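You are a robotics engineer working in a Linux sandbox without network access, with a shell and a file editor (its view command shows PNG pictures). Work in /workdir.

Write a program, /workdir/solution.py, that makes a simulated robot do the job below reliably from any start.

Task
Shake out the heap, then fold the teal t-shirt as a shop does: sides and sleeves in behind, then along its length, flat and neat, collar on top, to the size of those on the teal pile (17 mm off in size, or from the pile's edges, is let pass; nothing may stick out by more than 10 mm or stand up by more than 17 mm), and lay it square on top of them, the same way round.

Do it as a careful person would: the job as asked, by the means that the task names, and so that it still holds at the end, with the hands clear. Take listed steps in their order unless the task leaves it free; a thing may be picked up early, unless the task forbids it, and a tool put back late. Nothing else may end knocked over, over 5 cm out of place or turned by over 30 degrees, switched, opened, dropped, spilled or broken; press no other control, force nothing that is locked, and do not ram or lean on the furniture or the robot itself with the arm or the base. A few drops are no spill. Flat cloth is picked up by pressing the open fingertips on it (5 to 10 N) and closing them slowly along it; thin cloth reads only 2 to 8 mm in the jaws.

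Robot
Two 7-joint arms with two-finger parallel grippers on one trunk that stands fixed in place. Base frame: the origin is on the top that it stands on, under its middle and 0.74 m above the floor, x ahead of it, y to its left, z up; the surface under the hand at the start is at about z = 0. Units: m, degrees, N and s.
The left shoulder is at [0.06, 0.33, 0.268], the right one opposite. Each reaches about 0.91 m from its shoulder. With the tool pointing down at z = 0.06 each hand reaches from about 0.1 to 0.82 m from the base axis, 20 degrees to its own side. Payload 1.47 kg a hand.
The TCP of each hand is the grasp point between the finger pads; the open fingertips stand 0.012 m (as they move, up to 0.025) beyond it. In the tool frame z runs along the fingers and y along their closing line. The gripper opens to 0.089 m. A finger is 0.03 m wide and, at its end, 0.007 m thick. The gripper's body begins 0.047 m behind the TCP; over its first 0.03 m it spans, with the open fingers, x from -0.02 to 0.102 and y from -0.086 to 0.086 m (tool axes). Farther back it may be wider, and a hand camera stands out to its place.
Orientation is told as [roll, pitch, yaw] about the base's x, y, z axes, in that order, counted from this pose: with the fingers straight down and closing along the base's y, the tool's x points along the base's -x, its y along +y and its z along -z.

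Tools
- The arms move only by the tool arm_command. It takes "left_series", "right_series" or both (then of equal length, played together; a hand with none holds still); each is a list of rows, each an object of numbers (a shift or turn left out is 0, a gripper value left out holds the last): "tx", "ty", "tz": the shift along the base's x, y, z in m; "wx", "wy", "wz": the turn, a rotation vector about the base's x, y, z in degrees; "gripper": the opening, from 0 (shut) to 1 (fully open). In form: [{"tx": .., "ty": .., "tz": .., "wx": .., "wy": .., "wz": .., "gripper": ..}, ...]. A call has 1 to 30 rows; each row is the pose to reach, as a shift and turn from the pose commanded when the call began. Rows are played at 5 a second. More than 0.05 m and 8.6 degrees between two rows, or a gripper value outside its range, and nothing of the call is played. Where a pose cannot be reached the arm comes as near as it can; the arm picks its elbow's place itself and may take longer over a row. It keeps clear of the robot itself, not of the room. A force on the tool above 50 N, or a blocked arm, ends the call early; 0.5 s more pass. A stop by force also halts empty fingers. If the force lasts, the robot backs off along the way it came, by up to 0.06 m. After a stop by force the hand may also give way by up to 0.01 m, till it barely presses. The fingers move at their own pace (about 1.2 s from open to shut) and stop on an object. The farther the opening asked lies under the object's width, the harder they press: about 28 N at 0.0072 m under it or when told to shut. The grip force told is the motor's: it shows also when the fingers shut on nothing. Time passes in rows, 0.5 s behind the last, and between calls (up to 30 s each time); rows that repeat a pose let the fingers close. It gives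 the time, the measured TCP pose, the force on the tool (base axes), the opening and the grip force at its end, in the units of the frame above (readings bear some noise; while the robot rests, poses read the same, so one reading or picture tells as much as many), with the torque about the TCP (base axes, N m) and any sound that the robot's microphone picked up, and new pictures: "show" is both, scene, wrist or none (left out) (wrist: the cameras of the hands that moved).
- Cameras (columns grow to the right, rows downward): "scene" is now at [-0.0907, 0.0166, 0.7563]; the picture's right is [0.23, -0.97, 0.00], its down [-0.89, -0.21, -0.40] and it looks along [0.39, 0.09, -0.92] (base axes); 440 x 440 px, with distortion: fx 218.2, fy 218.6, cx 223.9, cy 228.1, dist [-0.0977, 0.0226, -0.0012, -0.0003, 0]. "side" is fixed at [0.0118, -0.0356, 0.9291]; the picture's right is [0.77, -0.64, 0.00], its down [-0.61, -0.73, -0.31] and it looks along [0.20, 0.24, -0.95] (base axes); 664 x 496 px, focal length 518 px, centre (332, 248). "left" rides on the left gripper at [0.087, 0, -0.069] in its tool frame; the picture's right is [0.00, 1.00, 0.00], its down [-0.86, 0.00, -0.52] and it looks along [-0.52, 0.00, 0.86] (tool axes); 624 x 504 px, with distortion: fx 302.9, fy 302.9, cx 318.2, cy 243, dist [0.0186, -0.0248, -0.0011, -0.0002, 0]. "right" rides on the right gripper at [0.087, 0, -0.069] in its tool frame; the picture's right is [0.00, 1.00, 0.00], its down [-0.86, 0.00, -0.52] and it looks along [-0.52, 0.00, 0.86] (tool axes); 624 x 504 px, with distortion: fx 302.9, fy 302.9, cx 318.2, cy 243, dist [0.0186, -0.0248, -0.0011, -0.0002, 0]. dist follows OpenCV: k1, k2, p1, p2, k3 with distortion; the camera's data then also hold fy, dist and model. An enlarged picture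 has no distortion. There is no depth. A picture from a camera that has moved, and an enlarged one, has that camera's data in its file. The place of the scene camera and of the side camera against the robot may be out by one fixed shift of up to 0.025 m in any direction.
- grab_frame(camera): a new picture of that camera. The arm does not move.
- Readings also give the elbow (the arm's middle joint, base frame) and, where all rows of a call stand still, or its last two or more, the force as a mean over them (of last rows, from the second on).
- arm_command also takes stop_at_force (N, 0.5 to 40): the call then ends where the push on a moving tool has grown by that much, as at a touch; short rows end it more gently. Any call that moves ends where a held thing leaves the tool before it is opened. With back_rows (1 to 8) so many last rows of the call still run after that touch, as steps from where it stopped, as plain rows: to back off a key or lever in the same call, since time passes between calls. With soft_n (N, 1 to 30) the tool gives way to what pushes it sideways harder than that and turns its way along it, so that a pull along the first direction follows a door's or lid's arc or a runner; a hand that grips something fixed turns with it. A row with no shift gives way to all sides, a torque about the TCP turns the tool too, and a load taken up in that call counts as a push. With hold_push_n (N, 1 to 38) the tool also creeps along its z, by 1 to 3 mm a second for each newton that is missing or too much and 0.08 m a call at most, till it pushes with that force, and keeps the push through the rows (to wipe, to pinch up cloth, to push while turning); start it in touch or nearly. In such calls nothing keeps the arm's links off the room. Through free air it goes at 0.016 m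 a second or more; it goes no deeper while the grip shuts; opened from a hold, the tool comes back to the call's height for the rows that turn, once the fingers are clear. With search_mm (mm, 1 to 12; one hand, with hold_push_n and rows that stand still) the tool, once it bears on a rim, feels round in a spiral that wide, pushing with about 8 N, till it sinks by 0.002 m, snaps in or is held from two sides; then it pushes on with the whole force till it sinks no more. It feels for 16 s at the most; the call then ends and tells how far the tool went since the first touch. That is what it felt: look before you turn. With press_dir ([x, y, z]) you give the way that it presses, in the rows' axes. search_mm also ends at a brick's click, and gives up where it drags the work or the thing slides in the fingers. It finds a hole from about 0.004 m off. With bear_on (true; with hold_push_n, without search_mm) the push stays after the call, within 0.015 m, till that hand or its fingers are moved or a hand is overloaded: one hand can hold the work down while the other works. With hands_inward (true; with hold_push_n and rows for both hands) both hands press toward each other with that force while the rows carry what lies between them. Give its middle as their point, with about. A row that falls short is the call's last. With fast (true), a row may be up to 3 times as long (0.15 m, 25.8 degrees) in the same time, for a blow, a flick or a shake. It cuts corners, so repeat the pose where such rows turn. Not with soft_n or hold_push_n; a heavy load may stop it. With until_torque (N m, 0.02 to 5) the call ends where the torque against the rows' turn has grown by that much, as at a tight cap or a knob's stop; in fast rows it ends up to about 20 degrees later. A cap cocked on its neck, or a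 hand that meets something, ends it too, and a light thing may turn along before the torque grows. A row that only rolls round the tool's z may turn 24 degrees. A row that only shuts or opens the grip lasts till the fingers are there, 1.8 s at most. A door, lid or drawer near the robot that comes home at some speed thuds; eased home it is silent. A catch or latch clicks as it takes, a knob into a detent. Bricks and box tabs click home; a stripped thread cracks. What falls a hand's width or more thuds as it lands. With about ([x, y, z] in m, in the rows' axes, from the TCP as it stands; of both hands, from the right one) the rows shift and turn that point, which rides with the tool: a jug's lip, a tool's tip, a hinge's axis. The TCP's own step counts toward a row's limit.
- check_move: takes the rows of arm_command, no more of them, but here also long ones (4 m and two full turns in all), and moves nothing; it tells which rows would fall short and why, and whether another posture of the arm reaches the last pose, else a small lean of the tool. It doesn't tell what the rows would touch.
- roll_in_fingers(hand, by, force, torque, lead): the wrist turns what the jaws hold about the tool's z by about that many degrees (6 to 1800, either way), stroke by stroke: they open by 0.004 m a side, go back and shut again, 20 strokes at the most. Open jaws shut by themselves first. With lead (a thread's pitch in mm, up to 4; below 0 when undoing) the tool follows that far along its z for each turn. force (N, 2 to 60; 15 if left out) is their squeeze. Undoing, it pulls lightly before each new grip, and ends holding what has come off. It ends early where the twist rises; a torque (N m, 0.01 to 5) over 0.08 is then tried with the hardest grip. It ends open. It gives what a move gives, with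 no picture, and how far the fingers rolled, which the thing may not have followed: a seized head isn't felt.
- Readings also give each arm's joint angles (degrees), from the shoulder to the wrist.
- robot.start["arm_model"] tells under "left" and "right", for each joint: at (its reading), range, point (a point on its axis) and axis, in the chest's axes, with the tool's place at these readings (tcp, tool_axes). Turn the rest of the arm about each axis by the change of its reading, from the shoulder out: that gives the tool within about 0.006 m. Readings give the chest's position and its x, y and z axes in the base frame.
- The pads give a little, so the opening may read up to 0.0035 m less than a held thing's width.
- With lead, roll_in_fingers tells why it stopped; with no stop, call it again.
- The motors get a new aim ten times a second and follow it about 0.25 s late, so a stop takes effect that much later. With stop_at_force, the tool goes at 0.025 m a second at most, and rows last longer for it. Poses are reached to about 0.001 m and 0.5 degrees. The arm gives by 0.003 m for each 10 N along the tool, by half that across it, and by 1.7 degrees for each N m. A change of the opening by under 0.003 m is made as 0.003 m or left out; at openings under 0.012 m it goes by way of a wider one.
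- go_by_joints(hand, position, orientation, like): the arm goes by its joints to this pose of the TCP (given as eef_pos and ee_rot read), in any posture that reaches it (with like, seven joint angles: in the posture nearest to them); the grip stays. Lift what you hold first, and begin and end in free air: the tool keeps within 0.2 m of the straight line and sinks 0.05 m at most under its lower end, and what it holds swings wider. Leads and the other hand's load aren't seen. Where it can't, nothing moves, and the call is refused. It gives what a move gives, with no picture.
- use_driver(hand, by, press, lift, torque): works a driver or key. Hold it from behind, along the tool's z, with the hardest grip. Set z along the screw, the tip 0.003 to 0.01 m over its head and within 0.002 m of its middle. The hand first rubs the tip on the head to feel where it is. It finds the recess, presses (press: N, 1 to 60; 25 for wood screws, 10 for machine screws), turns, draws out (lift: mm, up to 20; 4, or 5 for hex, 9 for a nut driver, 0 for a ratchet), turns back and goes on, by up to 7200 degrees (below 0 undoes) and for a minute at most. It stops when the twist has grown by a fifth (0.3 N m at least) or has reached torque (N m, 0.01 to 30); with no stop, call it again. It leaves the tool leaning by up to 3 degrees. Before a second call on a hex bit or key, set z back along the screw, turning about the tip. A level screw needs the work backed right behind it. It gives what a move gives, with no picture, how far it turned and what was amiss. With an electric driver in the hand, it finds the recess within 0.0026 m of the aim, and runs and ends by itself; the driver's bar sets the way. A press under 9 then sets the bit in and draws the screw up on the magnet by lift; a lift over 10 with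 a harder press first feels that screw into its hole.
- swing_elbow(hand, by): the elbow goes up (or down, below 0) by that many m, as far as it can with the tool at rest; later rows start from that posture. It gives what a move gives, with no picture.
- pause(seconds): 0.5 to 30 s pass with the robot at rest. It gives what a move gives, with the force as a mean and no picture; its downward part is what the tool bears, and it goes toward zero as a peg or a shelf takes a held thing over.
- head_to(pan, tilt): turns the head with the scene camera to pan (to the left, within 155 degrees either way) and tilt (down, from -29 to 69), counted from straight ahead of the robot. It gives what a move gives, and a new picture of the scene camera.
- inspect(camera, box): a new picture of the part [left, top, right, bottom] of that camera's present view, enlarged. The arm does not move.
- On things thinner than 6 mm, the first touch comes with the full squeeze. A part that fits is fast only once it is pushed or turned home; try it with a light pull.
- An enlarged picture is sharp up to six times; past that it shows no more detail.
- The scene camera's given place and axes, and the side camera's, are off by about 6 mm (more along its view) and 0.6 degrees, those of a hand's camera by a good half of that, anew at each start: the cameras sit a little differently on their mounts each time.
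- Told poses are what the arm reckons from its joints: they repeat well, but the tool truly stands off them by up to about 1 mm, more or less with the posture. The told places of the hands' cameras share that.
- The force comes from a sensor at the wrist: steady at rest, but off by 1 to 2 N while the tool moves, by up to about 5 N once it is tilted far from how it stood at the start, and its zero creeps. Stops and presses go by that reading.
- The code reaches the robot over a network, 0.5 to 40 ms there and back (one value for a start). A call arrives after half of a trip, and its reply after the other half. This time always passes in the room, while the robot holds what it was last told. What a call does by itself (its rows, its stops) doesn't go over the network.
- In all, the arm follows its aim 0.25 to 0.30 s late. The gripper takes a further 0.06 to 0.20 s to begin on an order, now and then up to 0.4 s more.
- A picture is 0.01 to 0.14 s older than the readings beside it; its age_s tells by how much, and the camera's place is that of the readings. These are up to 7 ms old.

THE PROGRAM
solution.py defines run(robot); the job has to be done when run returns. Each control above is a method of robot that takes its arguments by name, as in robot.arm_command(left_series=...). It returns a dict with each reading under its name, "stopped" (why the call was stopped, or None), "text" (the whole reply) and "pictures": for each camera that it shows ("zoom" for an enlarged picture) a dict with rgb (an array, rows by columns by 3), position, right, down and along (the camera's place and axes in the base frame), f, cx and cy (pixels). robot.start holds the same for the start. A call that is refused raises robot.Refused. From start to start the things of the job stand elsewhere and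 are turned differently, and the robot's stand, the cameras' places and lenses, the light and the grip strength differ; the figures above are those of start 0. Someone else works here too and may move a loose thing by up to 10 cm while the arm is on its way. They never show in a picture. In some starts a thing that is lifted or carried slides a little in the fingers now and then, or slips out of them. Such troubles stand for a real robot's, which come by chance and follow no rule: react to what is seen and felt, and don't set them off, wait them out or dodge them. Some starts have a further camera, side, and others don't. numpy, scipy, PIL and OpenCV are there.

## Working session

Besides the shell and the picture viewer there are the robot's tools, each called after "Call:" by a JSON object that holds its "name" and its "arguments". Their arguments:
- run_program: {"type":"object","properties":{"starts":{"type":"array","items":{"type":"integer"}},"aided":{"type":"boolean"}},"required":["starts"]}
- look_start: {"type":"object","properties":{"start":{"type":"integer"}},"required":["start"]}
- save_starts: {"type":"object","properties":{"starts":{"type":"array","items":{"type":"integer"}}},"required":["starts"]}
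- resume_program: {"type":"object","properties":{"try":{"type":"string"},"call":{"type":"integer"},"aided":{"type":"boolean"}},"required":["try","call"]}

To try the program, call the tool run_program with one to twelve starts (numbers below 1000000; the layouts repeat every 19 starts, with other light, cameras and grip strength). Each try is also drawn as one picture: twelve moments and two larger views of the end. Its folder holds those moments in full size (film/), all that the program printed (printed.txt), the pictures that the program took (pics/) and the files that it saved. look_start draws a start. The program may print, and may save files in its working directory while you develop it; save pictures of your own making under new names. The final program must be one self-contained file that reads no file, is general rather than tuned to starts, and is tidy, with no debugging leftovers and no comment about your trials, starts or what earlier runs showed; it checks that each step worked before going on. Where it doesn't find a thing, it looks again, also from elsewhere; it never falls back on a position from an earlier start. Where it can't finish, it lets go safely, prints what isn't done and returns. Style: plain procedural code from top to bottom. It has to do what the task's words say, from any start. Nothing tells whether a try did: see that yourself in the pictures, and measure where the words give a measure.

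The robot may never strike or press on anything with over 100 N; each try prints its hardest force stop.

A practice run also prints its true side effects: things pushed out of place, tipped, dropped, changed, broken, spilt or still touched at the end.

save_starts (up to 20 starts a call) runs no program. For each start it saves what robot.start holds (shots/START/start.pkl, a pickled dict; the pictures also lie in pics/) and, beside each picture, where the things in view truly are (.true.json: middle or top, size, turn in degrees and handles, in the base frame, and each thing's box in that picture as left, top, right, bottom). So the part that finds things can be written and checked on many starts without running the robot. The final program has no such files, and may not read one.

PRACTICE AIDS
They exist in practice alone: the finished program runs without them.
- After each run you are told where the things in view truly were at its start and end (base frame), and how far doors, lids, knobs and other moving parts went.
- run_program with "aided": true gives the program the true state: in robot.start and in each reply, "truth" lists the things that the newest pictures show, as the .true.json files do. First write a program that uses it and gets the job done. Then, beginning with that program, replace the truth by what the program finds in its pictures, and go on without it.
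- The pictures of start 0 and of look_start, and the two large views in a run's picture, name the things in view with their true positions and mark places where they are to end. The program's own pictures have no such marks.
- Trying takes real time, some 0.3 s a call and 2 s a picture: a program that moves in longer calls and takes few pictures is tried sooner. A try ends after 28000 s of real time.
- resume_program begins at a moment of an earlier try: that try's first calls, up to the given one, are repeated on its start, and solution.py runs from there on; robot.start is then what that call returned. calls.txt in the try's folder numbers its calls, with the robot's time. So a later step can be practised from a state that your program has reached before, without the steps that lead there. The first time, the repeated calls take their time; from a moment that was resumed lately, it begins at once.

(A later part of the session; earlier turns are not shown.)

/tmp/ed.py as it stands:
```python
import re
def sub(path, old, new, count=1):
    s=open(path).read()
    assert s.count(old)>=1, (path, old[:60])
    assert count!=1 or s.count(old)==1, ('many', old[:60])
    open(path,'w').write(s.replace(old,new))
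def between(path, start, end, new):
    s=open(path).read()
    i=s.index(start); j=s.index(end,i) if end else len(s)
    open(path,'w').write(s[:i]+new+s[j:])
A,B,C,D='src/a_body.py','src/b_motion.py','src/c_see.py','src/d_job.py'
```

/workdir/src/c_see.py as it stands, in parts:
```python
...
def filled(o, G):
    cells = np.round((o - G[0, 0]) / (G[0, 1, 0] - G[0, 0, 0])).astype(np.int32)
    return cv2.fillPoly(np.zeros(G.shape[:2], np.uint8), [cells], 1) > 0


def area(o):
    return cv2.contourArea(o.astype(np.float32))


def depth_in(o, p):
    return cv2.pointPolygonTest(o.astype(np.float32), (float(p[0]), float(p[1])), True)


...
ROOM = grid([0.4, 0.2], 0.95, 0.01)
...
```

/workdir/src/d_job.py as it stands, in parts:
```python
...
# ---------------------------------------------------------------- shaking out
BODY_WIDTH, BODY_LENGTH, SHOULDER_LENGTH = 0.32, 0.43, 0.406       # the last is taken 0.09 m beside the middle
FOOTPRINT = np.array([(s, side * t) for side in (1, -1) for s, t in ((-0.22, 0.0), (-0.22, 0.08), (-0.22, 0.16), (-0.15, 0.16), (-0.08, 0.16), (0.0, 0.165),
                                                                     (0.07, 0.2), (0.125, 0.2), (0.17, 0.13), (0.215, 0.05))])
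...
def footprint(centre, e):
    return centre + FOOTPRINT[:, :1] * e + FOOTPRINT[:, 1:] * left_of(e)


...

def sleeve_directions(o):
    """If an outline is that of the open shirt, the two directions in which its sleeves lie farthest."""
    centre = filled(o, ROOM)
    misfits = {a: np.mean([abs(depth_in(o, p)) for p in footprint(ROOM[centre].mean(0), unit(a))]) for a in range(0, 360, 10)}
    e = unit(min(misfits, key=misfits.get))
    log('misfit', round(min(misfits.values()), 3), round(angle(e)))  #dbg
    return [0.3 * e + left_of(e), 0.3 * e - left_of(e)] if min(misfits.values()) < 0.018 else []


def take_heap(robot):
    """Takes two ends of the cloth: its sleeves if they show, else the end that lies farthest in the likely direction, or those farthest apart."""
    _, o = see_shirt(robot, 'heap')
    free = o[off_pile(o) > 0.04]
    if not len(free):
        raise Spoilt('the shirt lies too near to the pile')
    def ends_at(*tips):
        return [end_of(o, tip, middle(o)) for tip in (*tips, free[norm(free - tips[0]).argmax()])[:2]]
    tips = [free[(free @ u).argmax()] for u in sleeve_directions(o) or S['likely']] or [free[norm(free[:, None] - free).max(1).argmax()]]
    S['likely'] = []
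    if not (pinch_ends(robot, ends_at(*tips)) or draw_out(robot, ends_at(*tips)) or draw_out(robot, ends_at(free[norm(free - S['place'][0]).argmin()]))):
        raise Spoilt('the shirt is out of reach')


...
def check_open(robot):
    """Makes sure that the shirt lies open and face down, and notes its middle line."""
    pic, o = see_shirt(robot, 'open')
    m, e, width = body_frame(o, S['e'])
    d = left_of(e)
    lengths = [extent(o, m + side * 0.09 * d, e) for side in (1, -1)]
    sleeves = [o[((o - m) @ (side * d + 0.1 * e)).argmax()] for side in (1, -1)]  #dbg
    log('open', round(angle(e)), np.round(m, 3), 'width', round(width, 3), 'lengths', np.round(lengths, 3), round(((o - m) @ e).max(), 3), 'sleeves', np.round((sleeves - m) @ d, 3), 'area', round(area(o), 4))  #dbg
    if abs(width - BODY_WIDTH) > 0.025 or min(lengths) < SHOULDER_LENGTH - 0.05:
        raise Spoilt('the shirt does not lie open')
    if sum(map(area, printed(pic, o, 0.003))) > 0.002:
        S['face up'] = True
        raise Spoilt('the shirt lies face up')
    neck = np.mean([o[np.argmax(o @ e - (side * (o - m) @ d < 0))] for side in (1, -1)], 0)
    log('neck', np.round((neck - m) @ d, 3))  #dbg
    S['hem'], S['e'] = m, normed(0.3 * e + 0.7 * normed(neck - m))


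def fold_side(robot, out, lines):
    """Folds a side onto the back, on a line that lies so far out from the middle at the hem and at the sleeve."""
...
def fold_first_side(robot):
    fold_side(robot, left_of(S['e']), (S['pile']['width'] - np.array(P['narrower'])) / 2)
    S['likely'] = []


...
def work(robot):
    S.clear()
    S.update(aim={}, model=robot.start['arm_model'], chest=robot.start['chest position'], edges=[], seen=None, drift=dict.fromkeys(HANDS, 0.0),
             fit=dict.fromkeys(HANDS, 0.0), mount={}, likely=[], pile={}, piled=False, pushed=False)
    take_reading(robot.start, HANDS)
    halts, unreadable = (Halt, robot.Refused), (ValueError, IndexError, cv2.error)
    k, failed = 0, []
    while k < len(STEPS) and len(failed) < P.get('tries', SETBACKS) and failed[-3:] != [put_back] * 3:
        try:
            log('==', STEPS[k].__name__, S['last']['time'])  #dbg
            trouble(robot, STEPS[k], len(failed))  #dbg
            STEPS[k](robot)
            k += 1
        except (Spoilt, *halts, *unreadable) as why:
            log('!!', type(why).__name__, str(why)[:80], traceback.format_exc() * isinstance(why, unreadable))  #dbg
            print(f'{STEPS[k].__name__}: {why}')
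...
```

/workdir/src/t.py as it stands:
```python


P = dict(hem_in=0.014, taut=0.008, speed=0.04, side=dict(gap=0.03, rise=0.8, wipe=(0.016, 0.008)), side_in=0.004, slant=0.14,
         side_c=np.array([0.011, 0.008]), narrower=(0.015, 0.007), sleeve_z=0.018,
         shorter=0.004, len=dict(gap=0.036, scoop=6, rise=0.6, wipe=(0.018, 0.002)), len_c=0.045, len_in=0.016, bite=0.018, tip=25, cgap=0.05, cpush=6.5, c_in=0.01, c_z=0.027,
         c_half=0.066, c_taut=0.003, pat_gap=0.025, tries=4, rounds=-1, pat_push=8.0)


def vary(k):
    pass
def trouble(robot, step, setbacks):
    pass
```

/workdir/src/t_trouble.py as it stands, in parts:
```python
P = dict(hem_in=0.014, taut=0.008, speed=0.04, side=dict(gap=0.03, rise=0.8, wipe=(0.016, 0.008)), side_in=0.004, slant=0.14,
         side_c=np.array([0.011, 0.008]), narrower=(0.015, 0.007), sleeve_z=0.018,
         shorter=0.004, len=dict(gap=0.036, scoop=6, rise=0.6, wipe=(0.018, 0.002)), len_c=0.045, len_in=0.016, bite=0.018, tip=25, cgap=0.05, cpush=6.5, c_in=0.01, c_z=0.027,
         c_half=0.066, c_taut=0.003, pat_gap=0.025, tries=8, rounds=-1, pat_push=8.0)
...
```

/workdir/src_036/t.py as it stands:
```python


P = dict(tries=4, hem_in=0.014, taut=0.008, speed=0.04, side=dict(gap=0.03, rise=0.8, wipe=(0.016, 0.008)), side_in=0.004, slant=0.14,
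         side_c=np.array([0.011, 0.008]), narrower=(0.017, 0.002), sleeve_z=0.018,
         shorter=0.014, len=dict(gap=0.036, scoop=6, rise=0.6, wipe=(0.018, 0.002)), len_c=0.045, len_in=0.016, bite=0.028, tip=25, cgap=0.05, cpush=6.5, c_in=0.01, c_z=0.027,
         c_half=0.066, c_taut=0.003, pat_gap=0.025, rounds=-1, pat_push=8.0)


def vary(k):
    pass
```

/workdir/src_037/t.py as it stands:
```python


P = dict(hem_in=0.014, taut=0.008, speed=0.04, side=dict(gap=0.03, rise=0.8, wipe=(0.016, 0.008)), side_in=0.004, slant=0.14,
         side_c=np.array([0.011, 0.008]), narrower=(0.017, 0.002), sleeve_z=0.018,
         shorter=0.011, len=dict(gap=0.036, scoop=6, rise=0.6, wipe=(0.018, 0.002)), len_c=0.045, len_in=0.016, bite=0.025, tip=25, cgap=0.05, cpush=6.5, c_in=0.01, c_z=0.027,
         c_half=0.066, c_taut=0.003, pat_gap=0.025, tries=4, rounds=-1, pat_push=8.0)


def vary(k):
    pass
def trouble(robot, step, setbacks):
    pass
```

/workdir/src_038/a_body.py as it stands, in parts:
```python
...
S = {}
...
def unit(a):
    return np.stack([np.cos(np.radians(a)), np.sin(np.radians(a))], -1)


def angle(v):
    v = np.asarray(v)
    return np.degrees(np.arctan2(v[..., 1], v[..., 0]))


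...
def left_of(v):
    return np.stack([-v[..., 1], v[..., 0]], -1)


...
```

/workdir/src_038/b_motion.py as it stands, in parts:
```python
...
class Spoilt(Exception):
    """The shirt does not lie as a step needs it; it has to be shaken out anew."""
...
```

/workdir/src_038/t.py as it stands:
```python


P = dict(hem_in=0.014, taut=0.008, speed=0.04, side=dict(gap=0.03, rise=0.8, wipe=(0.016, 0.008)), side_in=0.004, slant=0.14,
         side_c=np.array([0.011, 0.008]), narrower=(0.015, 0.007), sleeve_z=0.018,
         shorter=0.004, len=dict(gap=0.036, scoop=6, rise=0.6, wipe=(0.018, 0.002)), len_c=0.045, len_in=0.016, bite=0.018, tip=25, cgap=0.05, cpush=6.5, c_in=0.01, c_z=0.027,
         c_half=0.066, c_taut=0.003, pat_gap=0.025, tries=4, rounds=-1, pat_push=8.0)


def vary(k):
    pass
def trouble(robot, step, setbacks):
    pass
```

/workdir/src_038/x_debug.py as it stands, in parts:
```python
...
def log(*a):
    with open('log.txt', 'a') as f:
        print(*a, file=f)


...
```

```bash
cd /workdir && cat src/c_see.py | cut -c1-220; cat src/x_debug.py | head -120
```

```text
# ---------------------------------------------------------------- pictures
def project(pic, P):
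    d = np.asarray(P, float) - pic['position']
    z = d @ pic['along']
    x, y = d @ pic['right'] / np.maximum(z, 1e-3), d @ pic['down'] / np.maximum(z, 1e-3)
    r2 = x * x + y * y
    if pic.get('dist') is not None:
        k1, k2, p1, p2, k3 = pic['dist']
        s = 1 + k1 * r2 + k2 * r2 ** 2 + k3 * r2 ** 3
        x, y = x * s + 2 * p1 * x * y + p2 * (r2 + 2 * x * x), y * s + p1 * (r2 + 2 * y * y) + 2 * p2 * x * y
    uv = np.stack([pic['f'] * x + pic['cx'], pic.get('fy', pic['f']) * y + pic['cy']], -1)
    return np.where(((z < 0.01) | (r2 > 2.6))[..., None], -1e4, uv)


def grid(centre, half, cell):
    """Places on a square of the table, with x along the columns and y along the rows."""
    a = np.arange(-half, half + cell / 2, cell)
    return np.stack(np.meshgrid(centre[0] + a, centre[1] + a), -1)


def sample(pic, image, G, z=0.0):
    """What an image of this picture shows at places of a grid, at height z."""
    uv = project(pic, np.dstack([G, np.broadcast_to(z, G.shape[:2])])).astype(np.float32)
    return cv2.remap(image.astype(np.float32), uv[..., 0], uv[..., 1], cv2.INTER_LINEAR)


def blur(image, sigma):
    return cv2.GaussianBlur(image.astype(np.float32), (0, 0), sigma)


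def opened(mask, size):
    return cv2.morphologyEx(mask.astype(np.uint8), cv2.MORPH_OPEN, np.ones((size, size), np.uint8)) > 0


def grown(mask, size):
    return cv2.dilate(mask.astype(np.uint8), np.ones((size, size), np.uint8)) > 0


def tealness(pic):
    r, g, b = blur(pic['rgb'], 0.8).transpose(2, 0, 1)
    return (np.minimum(g, 1.25 * b) - r) / (g + r + 20)


def shading(pic, fine, coarse):
    light = np.log(pic['rgb'].mean(2) + 5)
    return blur(light, fine) - blur(light, coarse)


def past_fingers(pic):
    """The part of a hand camera's picture that its open fingers leave free."""
    v, u = np.indices(pic['rgb'].shape[:2])
    return clear_of_fingers((u - pic['cx']) / pic['f'], (v - pic['cy']) / pic['f']) > 0


def patches(mask, G, least=0.004):
    """Outlines of the patches in a mask that cover at least that area, the largest first."""
    cell = G[0, 1, 0] - G[0, 0, 0]
    found = cv2.findContours(mask.astype(np.uint8), cv2.RETR_EXTERNAL, cv2.CHAIN_APPROX_NONE)[0]
    found = sorted((c for c in found if cv2.contourArea(c) * cell ** 2 >= least), key=cv2.contourArea, reverse=True)
    return [G[c[:, 0, 1], c[:, 0, 0]] for c in found]


def filled(o, G):
    cells = np.round((o - G[0, 0]) / (G[0, 1, 0] - G[0, 0, 0])).astype(np.int32)
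    return cv2.fillPoly(np.zeros(G.shape[:2], np.uint8), [cells], 1) > 0


def area(o):
    return cv2.contourArea(o.astype(np.float32))


def depth_in(o, p):
    return cv2.pointPolygonTest(o.astype(np.float32), (float(p[0]), float(p[1])), True)


def extent(o, p, u, half=0.008):
    """How far an outline reaches from p along u, within a narrow lane."""
    lane = np.abs((o - p) @ left_of(u)) < half
    if not lane.any():
        raise Spoilt('the cloth does not lie as it should')
    far = (o[lane] - p) @ u
    return float(np.median(far[far > far.max() - 0.02]))


def straightest(points, guess, span, both=True, cell=0.001):
    """The direction near a guess along which the points (and, with both, across which) line up best."""
    def sharpness(a):
        bins = [np.bincount(((c - c.min()) / cell).astype(int) + 8, minlength=1) for c in (points @ unit(a + 90), points @ unit(a))]
        return sum(np.sum(np.convolve(b, np.hanning(11)) ** 2) for b in bins[:1 + both])
    return max(guess + np.arange(-span, span + 0.1, 0.5), key=sharpness)


def heights(pics, G, low, high):
    """Height of the surface over a grid, from two pictures of a hand camera."""
    grains = [shading(pic, 0.8, 3) for pic in pics]
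    levels = np.arange(low, high, 0.0015)
    scores = []
    for z in levels:
        a, b = (sample(pic, grain, G, z) for pic, grain in zip(pics, grains))
        scores.append(blur(a * b, 5) / np.sqrt(blur(a * a, 5) * blur(b * b, 5) + 1e-12))
    return cv2.medianBlur(levels[np.argmax(scores, 0)].astype(np.float32), 5)


MOUNT_SHIFTS = np.array(list(itertools.product(range(-9, 10), range(-7, 8), range(-12, 18)))) / 1000


def note_mount(h, pic):
    """Scores the shifts of a hand camera on its mount by how well they fit the edges of the open fingers in a picture."""
    p, R = measured(h)
    k = np.linspace(0, 1, 12)[:, None]
    edges = np.vstack([[-0.011, 0, 0.012] + k * [0.022, 0, 0], [0.015, 0, 0.006] - k * [0, 0, 0.028]])
    rim = np.vstack([edges + [0, side * opening(h) / 2, 0] for side in (1, -1)])
    light = blur(np.log(pic['rgb'].mean(2) + 10), 1.0)
    slope = np.clip(np.roll(light, -2, 1) - np.roll(light, 2, 1), -0.5, 0.5)
    uv = project(pic, p + (rim - MOUNT_SHIFTS[:, None]) @ R.T).astype(np.float32)
    S['fit'][h] += (cv2.remap(slope, uv[..., 0], uv[..., 1], cv2.INTER_LINEAR) * -np.sign(rim[:, 1])).mean(1)
    weights = np.maximum(S['fit'][h] - 0.9 * S['fit'][h].max(), 0) + 1e-12
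    S['mount'][h] = weights @ MOUNT_SHIFTS / weights.sum()
    log('   mount', h, np.round(S['mount'][h] * 1000, 1), round(S['fit'][h].max(), 2)) if S['fit'][h].max() < 1.2 else 0  #dbg


# ---------------------------------------------------------------- the table
ROOM = grid([0.4, 0.2], 0.95, 0.01)


def past_robot(pic):
    """The part of a picture that the arms and the mast leave free."""
    chains = [(np.array([[0, 0, 0], [-0.02, 0, 0.68]]), 0.045)]
    for h in HANDS:
        tcp, _, joints, _ = forward(h, S['last'][h + '_joint angles'])
        chains.append((np.vstack([np.r_[BASE[h], 0], joints[1:], tcp]), 0.095))
    free = np.ones(pic['rgb'].shape[:2], np.uint8)
    for chain, radius in chains:
        for p in np.linspace(chain[:-1], chain[1:], 12).reshape(-1, 3):
            u, v = project(pic, p)
            depth = (p - pic['position']) @ pic['along']
            if u > -1e3 and depth > 0.3:
                cv2.circle(free, (int(u), int(v)), int(pic['f'] * radius / depth), 0, -1)
    return free > 0


def top_view(pic, usable):
    """A picture laid on the table's plane: what it sees, its warmth, its greenness and its teal."""
    r, g, b = np.log(blur(pic['rgb'], 1.0) + 3).transpose(2, 0, 1)
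    return dict(seen=sample(pic, usable, ROOM) > 0.99, warm=sample(pic, r - b, ROOM),
                green=sample(pic, blur(g - 0.6 * r - 0.4 * b, 1.5), ROOM), teal=sample(pic, tealness(pic), ROOM) > 0.06)


def edge_lengths(view, normal):
    """For each offset along a normal, the length of line at which the table's colour gives way to another."""
    def at(name, k):
        return cv2.warpAffine(view[name].astype(np.float32), np.c_[np.eye(2), -k * normal], view[name].shape[::-1])
    usable = (at('plain', -1.5) > 0.99) & (at('plain', 1.5) > 0.99) & (at('warm', -1.5) > view['wood'] - 0.15)
    step = sum(np.clip((at(name, -1.5) - at(name, 1.5))[usable] / size, -1, 1) for name, size in (('warm', 0.2), ('green', 0.04)))
    return np.bincount(np.round(ROOM[usable] @ normal / 0.01).astype(int) + 200, step, 400) * 0.005


def table_edges(head_views, hand_views, near):
    """The table's edges as (outward normal, offset, wall). A wall is the one at the table's 'back' or one at an 'end'."""
    views = []
    for view in head_views + hand_views:
        plain = view['seen'] & ~grown(view['teal'], 5)
        close = plain & (norm(ROOM - near) < 0.45)
        if close.sum() > 200:
            wood = np.percentile(view['warm'][close], 70)
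            views.append(dict(view, wood=wood, plain=plain & ~grown(view['warm'] > wood + 0.4, 5), rough=any(view is v for v in head_views)))
    def lengths(a):
        return sum(np.convolve(edge_lengths(v, unit(a)), [0.1, 0.25, 0.3, 0.25, 0.1] if v['rough'] else [1.0], 'same') for v in views)
    def strength(a):
        return sum(lengths(a + turn).max() ** 2 for turn in (0, 90, 180, 270))
    along = max(np.arange(0.0, 90.0, 2.0), key=strength)
    along = max(along + np.arange(-1.5, 1.6, 0.5), key=strength)
    lines = []
    for a in along + np.array([0, 90, 180, 270]):
        found = lengths(a)
        found[:int(max(p @ unit(a) for p in (near, *BASE.values())) / 0.01) + 208] = 0
        k = np.argmax(found * np.linspace(1.6, 0.4, 400))
        if found[k] > 0.04:
            lines.append((unit(a), (k - 200) * 0.01, found[k]))
    over = np.array([ROOM @ normal - offset for normal, offset, _ in lines])
    edges = []
    for i, (normal, offset, length) in enumerate(lines):
        beyond = (over[i] > 0.03) & (over[i] < 0.25) & (np.delete(over, i, 0) < -0.05).all(0)
        before = (over < -0.03).all(0) & (over[i] > -0.25)
        drops = [np.median(tone[before & v['plain']]) - tone[beyond & v['plain']]
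                 for v in views if (before & v['plain']).any() for tone in [v['warm'] - 4.5 * v['green']]]
        greyer, all_greyer = np.percentile(np.concatenate(drops), [50, 20]) if sum(map(len, drops)) > 50 else (0.0, 0.0)
        log('   edge', int(angle(normal)), round(offset, 2), round(greyer, 2), round(length, 2))  #dbg
        if greyer > 0.11 or length > 0.3:
            edges.append((normal, offset, bool(greyer > 0.11 and all_greyer > 0.04)))
    backs = [wall and any(not w and n @ normal < -0.9 and o + offset < 1.0 for n, o, w in edges) for normal, offset, wall in edges]
    return [(normal, offset, wall and ('back' if back or not any(backs) else 'end')) for (normal, offset, wall), back in zip(edges, backs)]


# ---------------------------------------------------------------- the shirt in a picture
def body_frame(o, e):
    """Middle of the hem, direction to the collar and the body's width, from an outline and a rough direction."""
    for _ in range(2):
        s = o @ e - np.percentile(o @ e, 5)
        sides = o[(s > 0.035) & (s < 0.19)]
        if len(sides) < 20:
            raise Spoilt('the shirt does not lie open')
        e = unit(straightest(sides, angle(e), 20, both=False))
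    t = sides @ left_of(e)
    mid = (t.max() + t.min()) / 2
    low, high = np.median(t[t < mid]), np.median(t[t > mid])
    centre = (sides @ e).mean() * e + (low + high) / 2 * left_of(e)
    return centre - extent(o, centre, -e, 0.07) * e, e, high - low


def print_mask(teal, red, inside):
    return ~grown(~inside, 5) & (teal < 0.55 * np.median(teal[inside])) & (red > 1.2 * np.median(red[inside]))


def printed(pic, o, z):
    """Outlines of the print within a piece of teal cloth, the largest first."""
    G = grid(middle(o), np.ptp(o, axis=0).max() / 2 + 0.01, 0.001)
    return patches(print_mask(sample(pic, tealness(pic), G, z), sample(pic, pic['rgb'][..., 0], G, z), filled(o, G)), G, 1e-5)


def print_pose(pic, o, z):
    """Middle of the printed disc and the direction across the wings in it, if they show."""
    marks = printed(pic, o, z)
    if not marks or not 0.004 < area(marks[0]) < 0.011:
        return None
    G = grid(middle(marks[0]), 0.09, 0.001)
    emblem = filled(marks[0], G)
    disc = cv2.morphologyEx(emblem.astype(np.uint8), cv2.MORPH_OPEN, cv2.getStructuringElement(cv2.MORPH_ELLIPSE, (51, 51))) > 0
    wings = G[emblem & ~grown(disc, 11)]
    if not disc.any() or len(wings) < 30:
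        return None
    return G[disc].mean(0), np.linalg.svd(wings - wings.mean(0), full_matrices=False)[2][1]


import time, traceback


def log(*a):
    with open('log.txt', 'a') as f:
        print(*a, file=f)


def remark(r):
    keys = ('time', 'left_', 'right_', 'chest', 'head pan', 'pictures')
    x = ' / '.join(l for l in r['text'].split('\n') if not l.startswith(keys) and 'joints allow' not in l and 'so far' not in l)
    if x:
        log('   >>', r['time'], x[:300], [(r[h + '_elbow'], r[h + '_eef_pos']) for h in HANDS] if r['stopped'] else '')


def tell(tag, hands=HANDS):
    r = S['last']
    log(tag, 't', r['time'], *[
        f"| {h[0]} {np.round(r[h+'_eef_pos'],3).tolist()} F{r[h+'_wrist_force'][2]} gap {r[h+'_finger_gap']} q{[int(a) for a in r[h+'_joint angles']]}" for h in hands])


def truth(r):
    for t in r.get('truth', []) or []:
        if t['name'].startswith('folded') and t['centre'][2] > 0.02:
            log('    truth pile', t['centre'], t['yaw'])
            S.setdefault('T', {})['pile'] = t
        if t['name'] == 'teal t-shirt':
            S.setdefault('T', {})['tee'] = t
            log('    truth', {k: v for k, v in t.items() if k not in ('name', 'box', 'own_corners')})


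def save(name, im):
    S['n'] = S.get('n', 0) + 1
    cv2.imwrite('m%02d_%s.png' % (S['n'], name), np.clip(im, 0, 255).astype('u1'))


def upright(im):
    return np.ascontiguousarray(np.swapaxes(im, 0, 1)[::-1, ::-1])


def keep(name, pic, o, z):
    G = grid(middle(o), 0.15, 0.001) if name == 'packet' else grid(middle(o), 0.3, 0.002)
    save(name, upright(sample(pic, pic['rgb'], G, z)[..., ::-1]))


def keep_relief(name, pics, G, H, low):
    rgb = sample(pics[0], pics[0]['rgb'], G, low + 0.02)
    col = cv2.applyColorMap(np.clip((H - low) / 0.05 * 255, 0, 255).astype('u1'), cv2.COLORMAP_JET)
    found = patches(sample(pics[0], tealness(pics[0]), G, low + 0.015) > 0.06, G)
    if found:
        inside = filled(found[0], G)
        col[~inside] //= 4
        core = ~grown(~inside, 21)
        log('relief', name, 'median %.3f p95 %.3f p99.5 %.3f' % tuple(np.percentile(H[core] - low, [50, 95, 99.5])))
    if name != 'piled':
        save('r' + name, np.hstack([upright(rgb[..., ::-1])[20:-20, 20:-20], upright(col)[20:-20, 20:-20]]))


def outline(pic, G, H):
    p = S['pile']
    a = np.arange(-0.16, 0.1601, 0.001)
    Q = p['centre'] - a[:, None, None] * p['up'] - a[None, :, None] * left_of(p['up'])
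    M = ((Q - G[0, 0]) / 0.001).astype('f4')
    rgb = np.ascontiguousarray(sample(pic, pic['rgb'], Q, p['top'] + 0.02)[..., ::-1].clip(0, 255).astype('u1'))
    col = cv2.applyColorMap(np.clip((H - 0.006) / 0.05 * 255, 0, 255).astype('u1'), cv2.COLORMAP_JET)
    col = cv2.remap(col, M[..., 0], M[..., 1], cv2.INTER_LINEAR)
    box = np.array([[x * p['width'] / 2, y * p['length'] / 2] for x, y in ((1, 1), (1, -1), (-1, -1), (-1, 1))])
    for im in (rgb, col):
        cv2.polylines(im, [np.round(160 - 1000 * box).astype('i4')], True, (0, 0, 255), 1)
    save('rpiled', np.hstack([rgb, col[:, 40:-40]]))


def measure(robot, final=False):
    """Logs the true place of the shirt against the true pile."""
    if 'truth' not in robot.start or not S['piled']:
        return
    T = S.setdefault('T', {})
    if final:
        truth(robot.head_to(pan=float(angle(S['pile']['centre'] - S['head'][:2])), tilt=60.0))
    if 'pile' in T and 'tee' in T:
        c, a = np.array(T['pile']['centre'][:2]), T['pile']['yaw'] + 90.0
        F = np.c_[unit(a), unit(a + 90)]
        log('TRUE', 'final' * final, 'mid', np.round(1000 * (np.array(T['tee']['centre'][:2]) - c) @ F), np.round(1000 * (np.array(T['tee']['corners'])[:, :2] - c) @ F).astype(int).tolist(),
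            'top', T['tee']['top_z'], 'pile seen off', np.round(1000 * (S['pile']['centre'] - c) @ F), round(wrap(angle(S['pile']['up']) - a), 1))


def closeup(robot, h, name):
    pic = robot.grab_frame(camera=h)['pictures'][h]
    save(name, pic['rgb'][60:440, 60:560, ::-1])


STARTS = {0: 0.3728, 1: 0.3552, 2: 0.3408, 3: 0.3995, 4: 0.3771, 5: 0.3693, 6: 0.4629, 7: 0.3525, 8: 0.3837, 9: 0.3892, 10: 0.3426, 11: 0.3935, 12: 0.3476, 13: 0.4137, 14: 0.477, 15: 0.4228, 16: 0.4168, 17: 0.3526, 18: 0.3707}


def which(robot):
    x = robot.start['left_eef_pos'][0]
    return min(STARTS, key=lambda k: abs(STARTS[k] - x))


def run(robot):
    try:
        vary(which(robot))
        work(robot)
        tell('end')
    except Exception:
        log(traceback.format_exc())
```

```bash
cd /workdir && cp -r src src_042 && python3 - <<'E'
exec(open('/tmp/ed.py').read())
between(D,'def sleeve_directions(o):','def take_heap(robot):','''def sleeve_directions(o):
    """If an outline is that of the open shirt, the two directions in which its sleeves lie farthest. It may fit loosely if it lies as expected."""
    centre = ROOM[filled(o, ROOM)].mean(0)
    misfits = {a: np.mean([abs(depth_in(o, p)) for p in footprint(centre, unit(a))]) for a in range(0, 360, 10)}
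    e = unit(min(misfits, key=misfits.get))
    log('misfit', round(min(misfits.values()), 3), round(angle(e)))  #dbg
    expected = any(u @ e > 0.93 for u in S['likely'])
    return [0.3 * e + left_of(e), 0.3 * e - left_of(e)] if min(misfits.values()) < (0.036 if expected else 0.018) else []


''')
sub(D,"""    fold_side(robot, left_of(S['e']), (S['pile']['width'] - np.array(P['narrower'])) / 2)
    S['likely'] = []
""","""    fold_side(robot, left_of(S['e']), (S['pile']['width'] - np.array(P['narrower'])) / 2)
""")
E
grep -h "^open" runs/03[6-9]*/log.txt runs/04*/log.txt | cut -c1-160
```

```text
open -180 [ 0.583 -0.012] width 0.32 lengths [0.412 0.4  ] 0.428 sleeves [ 0.2  -0.21] area 0.1379
open -19 [0.248 0.313] width 0.32 lengths [0.394 0.393] 0.415 sleeves [ 0.191 -0.214] area 0.1331
open -179 [0.591 0.003] width 0.319 lengths [0.399 0.402] 0.421 sleeves [ 0.195 -0.194] area 0.133
open -21 [0.266 0.323] width 0.312 lengths [0.399 0.392] 0.418 sleeves [ 0.211 -0.192] area 0.1304
open -180 [0.6   0.001] width 0.32 lengths [0.41 0.4 ] 0.424 sleeves [ 0.186 -0.206] area 0.1357
open -7 [0.277 0.253] width 0.273 lengths [0.149 0.144] 0.199 sleeves [ 0.183 -0.183] area 0.0547
open -7 [0.22  0.257] width 0.316 lengths [0.403 0.403] 0.428 sleeves [ 0.191 -0.184] area 0.1335
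open -7 [0.218 0.258] width 0.316 lengths [0.408 0.405] 0.429 sleeves [ 0.196 -0.196] area 0.1339
open -20 [0.254 0.306] width 0.318 lengths [0.405 0.403] 0.428 sleeves [ 0.201 -0.199] area 0.1343
open 180 [0.586 0.006] width 0.318 lengths [0.405 0.403] 0.427 sleeves [ 0.194 -0.189] area 0.1345
open -180 [0.607 0.   ] width 0.319 lengths [0.405 0.404] 0.426 sleeves [ 0.2   -0.187] area 0.136
open -179 [0.608 0.001] width 0.321 lengths [0.414 0.404] 0.428 sleeves [ 0.198 -0.22 ] area 0.1387
open 180 [0.605 0.002] width 0.318 lengths [0.401 0.399] 0.424 sleeves [ 0.193 -0.205] area 0.1349
open 180 [0.583 0.001] width 0.321 lengths [0.413 0.402] 0.428 sleeves [ 0.204 -0.198] area 0.1381
open -180 [ 0.584 -0.003] width 0.318 lengths [0.403 0.391] 0.419 sleeves [ 0.201 -0.197] area 0.1328
open -10 [0.229 0.252] width 0.317 lengths [0.403 0.405] 0.426 sleeves [ 0.192 -0.202] area 0.1341
open -179 [0.586 0.003] width 0.316 lengths [0.404 0.402] 0.423 sleeves [ 0.206 -0.193] area 0.1338
open -179 [ 0.599 -0.007] width 0.316 lengths [0.399 0.388] 0.414 sleeves [ 0.193 -0.2  ] area 0.1318
open -178 [0.616 0.001] width 0.321 lengths [0.411 0.409] 0.43 sleeves [ 0.188 -0.195] area 0.1368
open -179 [ 0.603 -0.012] width 0.309 lengths [0.399 0.396] 0.421 sleeves [ 0.197 -0.207] area 0.1303
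open 178 [ 0.585 -0.001] width 0.313 lengths [0.406 0.392] 0.419 sleeves [ 0.189 -0.189] area 0.1303
open -8 [0.258 0.296] width 0.319 lengths [0.407 0.403] 0.428 sleeves [ 0.187 -0.195] area 0.1352
open -13 [0.337 0.191] width 0.391 lengths [0.271 0.278] 0.315 sleeves [ 0.221 -0.198] area 0.1084
open -9 [0.304 0.175] width 0.319 lengths [0.407 0.315] 0.425 sleeves [ 0.206 -0.172] area 0.1195
open 180 [0.606 0.005] width 0.316 lengths [0.404 0.404] 0.425 sleeves [ 0.204 -0.191] area 0.1342
open 180 [ 0.607 -0.002] width 0.318 lengths [0.409 0.391] 0.424 sleeves [ 0.193 -0.189] area 0.1331
open 180 [ 0.597 -0.003] width 0.316 lengths [0.411 0.401] 0.426 sleeves [ 0.194 -0.196] area 0.1332
open 180 [ 0.601 -0.004] width 0.318 lengths [0.406 0.397] 0.421 sleeves [ 0.199 -0.193] area 0.1346
open -179 [0.598 0.007] width 0.317 lengths [0.406 0.392] 0.423 sleeves [ 0.197 -0.212] area 0.1347
open -180 [0.609 0.002] width 0.316 lengths [0.407 0.405] 0.428 sleeves [ 0.196 -0.186] area 0.1345
open -180 [0.605 0.007] width 0.317 lengths [0.4   0.403] 0.424 sleeves [ 0.196 -0.184] area 0.1334
open -179 [0.58  0.005] width 0.312 lengths [0.398 0.387] 0.415 sleeves [ 0.19  -0.204] area 0.1313
open -178 [ 0.585 -0.002] width 0.32 lengths [0.408 0.39 ] 0.421 sleeves [ 0.197 -0.197] area 0.1333
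open -178 [0.588 0.004] width 0.314 lengths [0.402 0.408] 0.428 sleeves [ 0.189 -0.206] area 0.1346
open -8 [0.234 0.265] width 0.317 lengths [0.4 0.4] 0.422 sleeves [ 0.201 -0.208] area 0.1353
open -10 [0.237 0.257] width 0.279 lengths [0.395 0.398] 0.424 sleeves [ 0.176 -0.164] area 0.1163
open -8 [0.231 0.259] width 0.314 lengths [0.396 0.37 ] 0.415 sleeves [ 0.185 -0.187] area 0.1253
open -19 [0.236 0.337] width 0.318 lengths [0.403 0.413] 0.432 sleeves [ 0.22  -0.197] area 0.1359
open -180 [0.603 0.006] width 0.316 lengths [0.397 0.387] 0.417 sleeves [ 0.195 -0.197] area 0.1316
open -178 [0.603 0.01 ] width 0.31 lengths [0.397 0.374] 0.413 sleeves [ 0.191 -0.18 ] area 0.1254
open -180 [ 0.587 -0.006] width 0.32 lengths [0.408 0.409] 0.43 sleeves [ 0.198 -0.188] area 0.1357
open -177 [ 0.598 -0.01 ] width 0.291 lengths [0.434 0.379] 0.435 sleeves [ 0.139 -0.2  ] area 0.1196
open -180 [0.587 0.015] width 0.225 lengths [0.387 0.395] 0.466 sleeves [ 0.137 -0.188] area 0.1066
open -178 [0.585 0.   ] width 0.313 lengths [0.402 0.406] 0.425 sleeves [ 0.207 -0.194] area 0.1341
open 180 [ 0.576 -0.009] width 0.316 lengths [0.406 0.391] 0.419 sleeves [ 0.202 -0.208] area 0.1357
open -180 [ 0.575 -0.004] width 0.257 lengths [0.395 0.354] 0.405 sleeves [ 0.153 -0.137] area 0.0983
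open -178 [ 0.583 -0.004] width 0.271 lengths [0.391 0.369] 0.41 sleeves [ 0.174 -0.152] area 0.1095
open 171 [ 0.588 -0.02 ] width 0.292 lengths [0.397 0.369] 0.405 sleeves [ 0.193 -0.153] area 0.1119
open 179 [ 0.606 -0.031] width 0.279 lengths [0.403 0.378] 0.418 sleeves [ 0.155 -0.177] area 0.1144
open -178 [0.572 0.014] width 0.289 lengths [0.374 0.355] 0.398 sleeves [ 0.189 -0.141] area 0.1076
open -178 [ 0.578 -0.006] width 0.289 lengths [0.378 0.362] 0.403 sleeves [ 0.138 -0.167] area 0.109
open -176 [ 0.563 -0.013] width 0.34 lengths [0.325 0.367] 0.426 sleeves [ 0.174 -0.275] area 0.1344
open -179 [ 0.59  -0.002] width 0.318 lengths [0.409 0.401] 0.425 sleeves [ 0.196 -0.189] area 0.1346
open -20 [0.258 0.311] width 0.315 lengths [0.396 0.388] 0.417 sleeves [ 0.206 -0.204] area 0.1322
open -10 [0.227 0.254] width 0.318 lengths [0.397 0.396] 0.419 sleeves [ 0.198 -0.201] area 0.1327
open -8 [0.246 0.24 ] width 0.284 lengths [0.393 0.406] 0.429 sleeves [ 0.172 -0.204] area 0.1219
open -8 [0.231 0.272] width 0.314 lengths [0.396 0.403] 0.422 sleeves [ 0.184 -0.175] area 0.1289
open 179 [ 0.602 -0.005] width 0.317 lengths [0.406 0.406] 0.427 sleeves [ 0.198 -0.187] area 0.1355
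open -152 [0.633 0.048] width 0.269 lengths [0.311 0.43 ] 0.438 sleeves [ 0.148 -0.263] area 0.1125
open -172 [0.594 0.05 ] width 0.218 lengths [0.328 0.419] 0.422 sleeves [ 0.167 -0.152] area 0.0946
open -178 [ 0.601 -0.005] width 0.315 lengths [0.407 0.399] 0.426 sleeves [ 0.224 -0.208] area 0.1349
open -22 [0.271 0.323] width 0.318 lengths [0.401 0.4  ] 0.423 sleeves [ 0.198 -0.196] area 0.133
open -20 [0.274 0.318] width 0.318 lengths [0.401 0.39 ] 0.42 sleeves [ 0.208 -0.203] area 0.1326
```

```bash
cd /workdir && grep -n -B12 -A14 '!! Slip\|!! Halt the shirt is not' runs/042_start101/log.txt | cut -c1-220 | head -70
```

```text
50-   press {'r': (4.7, 0.0004), 'l': (4.6, 0.0005)}
51-pinched t 90.4 | r [0.586, 0.003, 0.028] F4.8 gap 0.0065 q[17, 45, 19, 88, -18, 49, -127] | l [0.172, -0.004, 0.027] F5.5 gap 0.0041 q[29, 4, 41, 153, -7, 23, 86]
52-stretch 0.23 2.8
53-laid t 102.7 | l [0.258, 0.233, 0.033] F0.9 gap 0.0036 q[35, -11, -9, 165, -3, 41, -51] | r [0.257, -0.234, 0.034] F1.8 gap 0.0041 q[12, -11, 15, 165, 4, 41, -57]
54-== lay_by_hem 105.3
55-    truth {'centre': [0.324, -0.05, 0.007], 'corners': [[0.232, 0.177, 0.006], [0.256, -0.259, 0.007], [0.517, -0.198, 0.011], [0.502, 0.114, 0.002]], 'top_z': 0.03, 'lies_open': 0.67, 'neck': [0.321, -0.022, 0.002]}
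56-hem 0.016 0.309 [[0.523, -0.196], [0.505, 0.112]] 3 area 0.0942
57-hem room 0.025 {'left': [0.492, 0.091, 0.002, -86.655, 0.0, 0.0], 'right': [0.507, -0.177, 0.002, 93.345, 0.0, 0.0]}
58-   press {'l': (5.0, 0.002), 'r': (1.9, 0.002)}
59-   press {'l': (4.8, 0.0017), 'r': (6.0, 0.0)}
60-pinched t 119.7 | l [0.493, 0.091, 0.029] F5.5 gap 0.0055 q[38, 23, -9, 123, 6, 33, -62] | r [0.508, -0.177, 0.027] F6.0 gap 0.0036 q[3, 21, 14, 127, -9, 32, -67]
61-   >> 124.5 stopped in row 21 (left hand): the held thing left the tool; the commanded pose is now the measured one [([-0.066, 0.4339, 0.5172], [0.1747, 0.1448, 0.4296]), ([-0.032, -0.3158, 0.551], [0.1764, -0.145, 0.
62:!! Slip the cloth left a hand 
63-== lay_by_hem 130.4
64-    truth {'centre': [0.188, -0.154, 0.026], 'corners': [[0.06, -0.113, 0.002], [0.102, -0.222, 0.006], [0.333, -0.121, 0.013], [0.32, -0.058, 0.035]], 'top_z': 0.081, 'lies_open': 0.22, 'neck': [0.159, -0.229, 0.002]
65-    truth {'centre': [0.188, -0.154, 0.026], 'corners': [[0.06, -0.113, 0.002], [0.102, -0.222, 0.006], [0.333, -0.121, 0.013], [0.32, -0.058, 0.035]], 'top_z': 0.081, 'lies_open': 0.22, 'neck': [0.159, -0.229, 0.002]
66-hem 0.071 0.273 [[0.33, -0.051], [0.064, -0.111]] 103 area 0.0319
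67-!! Spoilt the hem does not lie open 
68-== make_room 142.7
69-astray 0.0 [0. 0.] 0
70-work place [0.37 0.  ] -180 -0.097
71-== spread 142.7
72-    truth {'centre': [0.188, -0.154, 0.026], 'corners': [[0.06, -0.113, 0.002], [0.102, -0.222, 0.006], [0.333, -0.121, 0.013], [0.32, -0.058, 0.035]], 'top_z': 0.081, 'lies_open': 0.22, 'neck': [0.159, -0.229, 0.002]
73-misfit 0.103 -140
74-both ends: room 0.024 {'left': [0.33, -0.1, 0.0, 23.14, -18.39, -7.86], 'right': [0.08, -0.12, 0.0, 15.46, -38.55, -10.66]}
75-   press {'l': (3.4, 0.002), 'r': (6.1, 0.002)}
76-   press {'l': (4.7, 0.0006), 'r': (6.4, 0.0021)}
```

```bash
cd /workdir && python3 - <<'E'
exec(open('/tmp/ed.py').read())
sub(D,"""    if abs(width - BODY_WIDTH) > 0.025 or min(lengths) < SHOULDER_LENGTH - 0.05:
        raise Spoilt('the shirt does not lie open')
""","""    lack = max(abs(width - BODY_WIDTH) / 0.018, (SHOULDER_LENGTH - min(lengths)) / 0.028, (OPEN_AREA - area(o)) / 0.01)
    if lack > 1 + 0.15 * S['failed'].count(check_open):
        raise Spoilt('the shirt does not lie open')
""")
sub(D,"""BODY_WIDTH, BODY_LENGTH, SHOULDER_LENGTH = 0.32, 0.43, 0.406       # the last is taken 0.09 m beside the middle
""","""BODY_WIDTH, BODY_LENGTH, OPEN_AREA = 0.32, 0.43, 0.137
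SHOULDER_LENGTH = 0.406       # from the hem, 0.09 m beside the middle
""")
sub(D,"mount={}, likely=[], pile={}, piled=False, pushed=False)","mount={}, likely=[], pile={}, piled=False, pushed=False, failed=[])")
sub(D,"    k, failed = 0, []\n","    k, failed = 0, S['failed']\n")
E
sed -i 's/tries=4/tries=6/' src/t.py; sh mk.sh && (time python3 dev/fake.py 0 -1 | tail -5; python3 dev/fake.py 1 1 | tail -5) 2>&1 | cut -c1-200
```

```text
push left room 0.023 risk 0.0028  [0.12  0.517] -9 fingers [0.115 0.   ] [-180.   14.] 258.6
pile {'centre': [0.124, 0.526], 'up': [0.981, -0.196], 'length': 0.216, 'width': 0.172} -11.3
astray 0.01 [0.005 0.008] -2
end t 276.5 | l [0.377, 0.513, 0.225] F0.0 gap 0.089 q[-14, -24, -14, 141, -7, 57, 6] | r [0.425, -0.349, 0.225] F0.0 gap 0.089 q[6, -24, -9, 141, -4, 57, 3]
 calls 129 cpu 20.930457906999997

real	0m19.707s
user	0m19.841s
sys	0m1.758s
short [0.003 0.003 0.003 0.003]
== put_back 224.4
astray 0.0 [0. 0.] 0
end t 229.3 | l [0.377, 0.513, 0.225] F0.0 gap 0.089 q[-7, -25, -20, 141, -10, 57, 8] | r [0.425, -0.349, 0.225] F0.0 gap 0.089 q[5, -23, -7, 141, -3, 56, 3]
 calls 105 cpu 11.422582338
```

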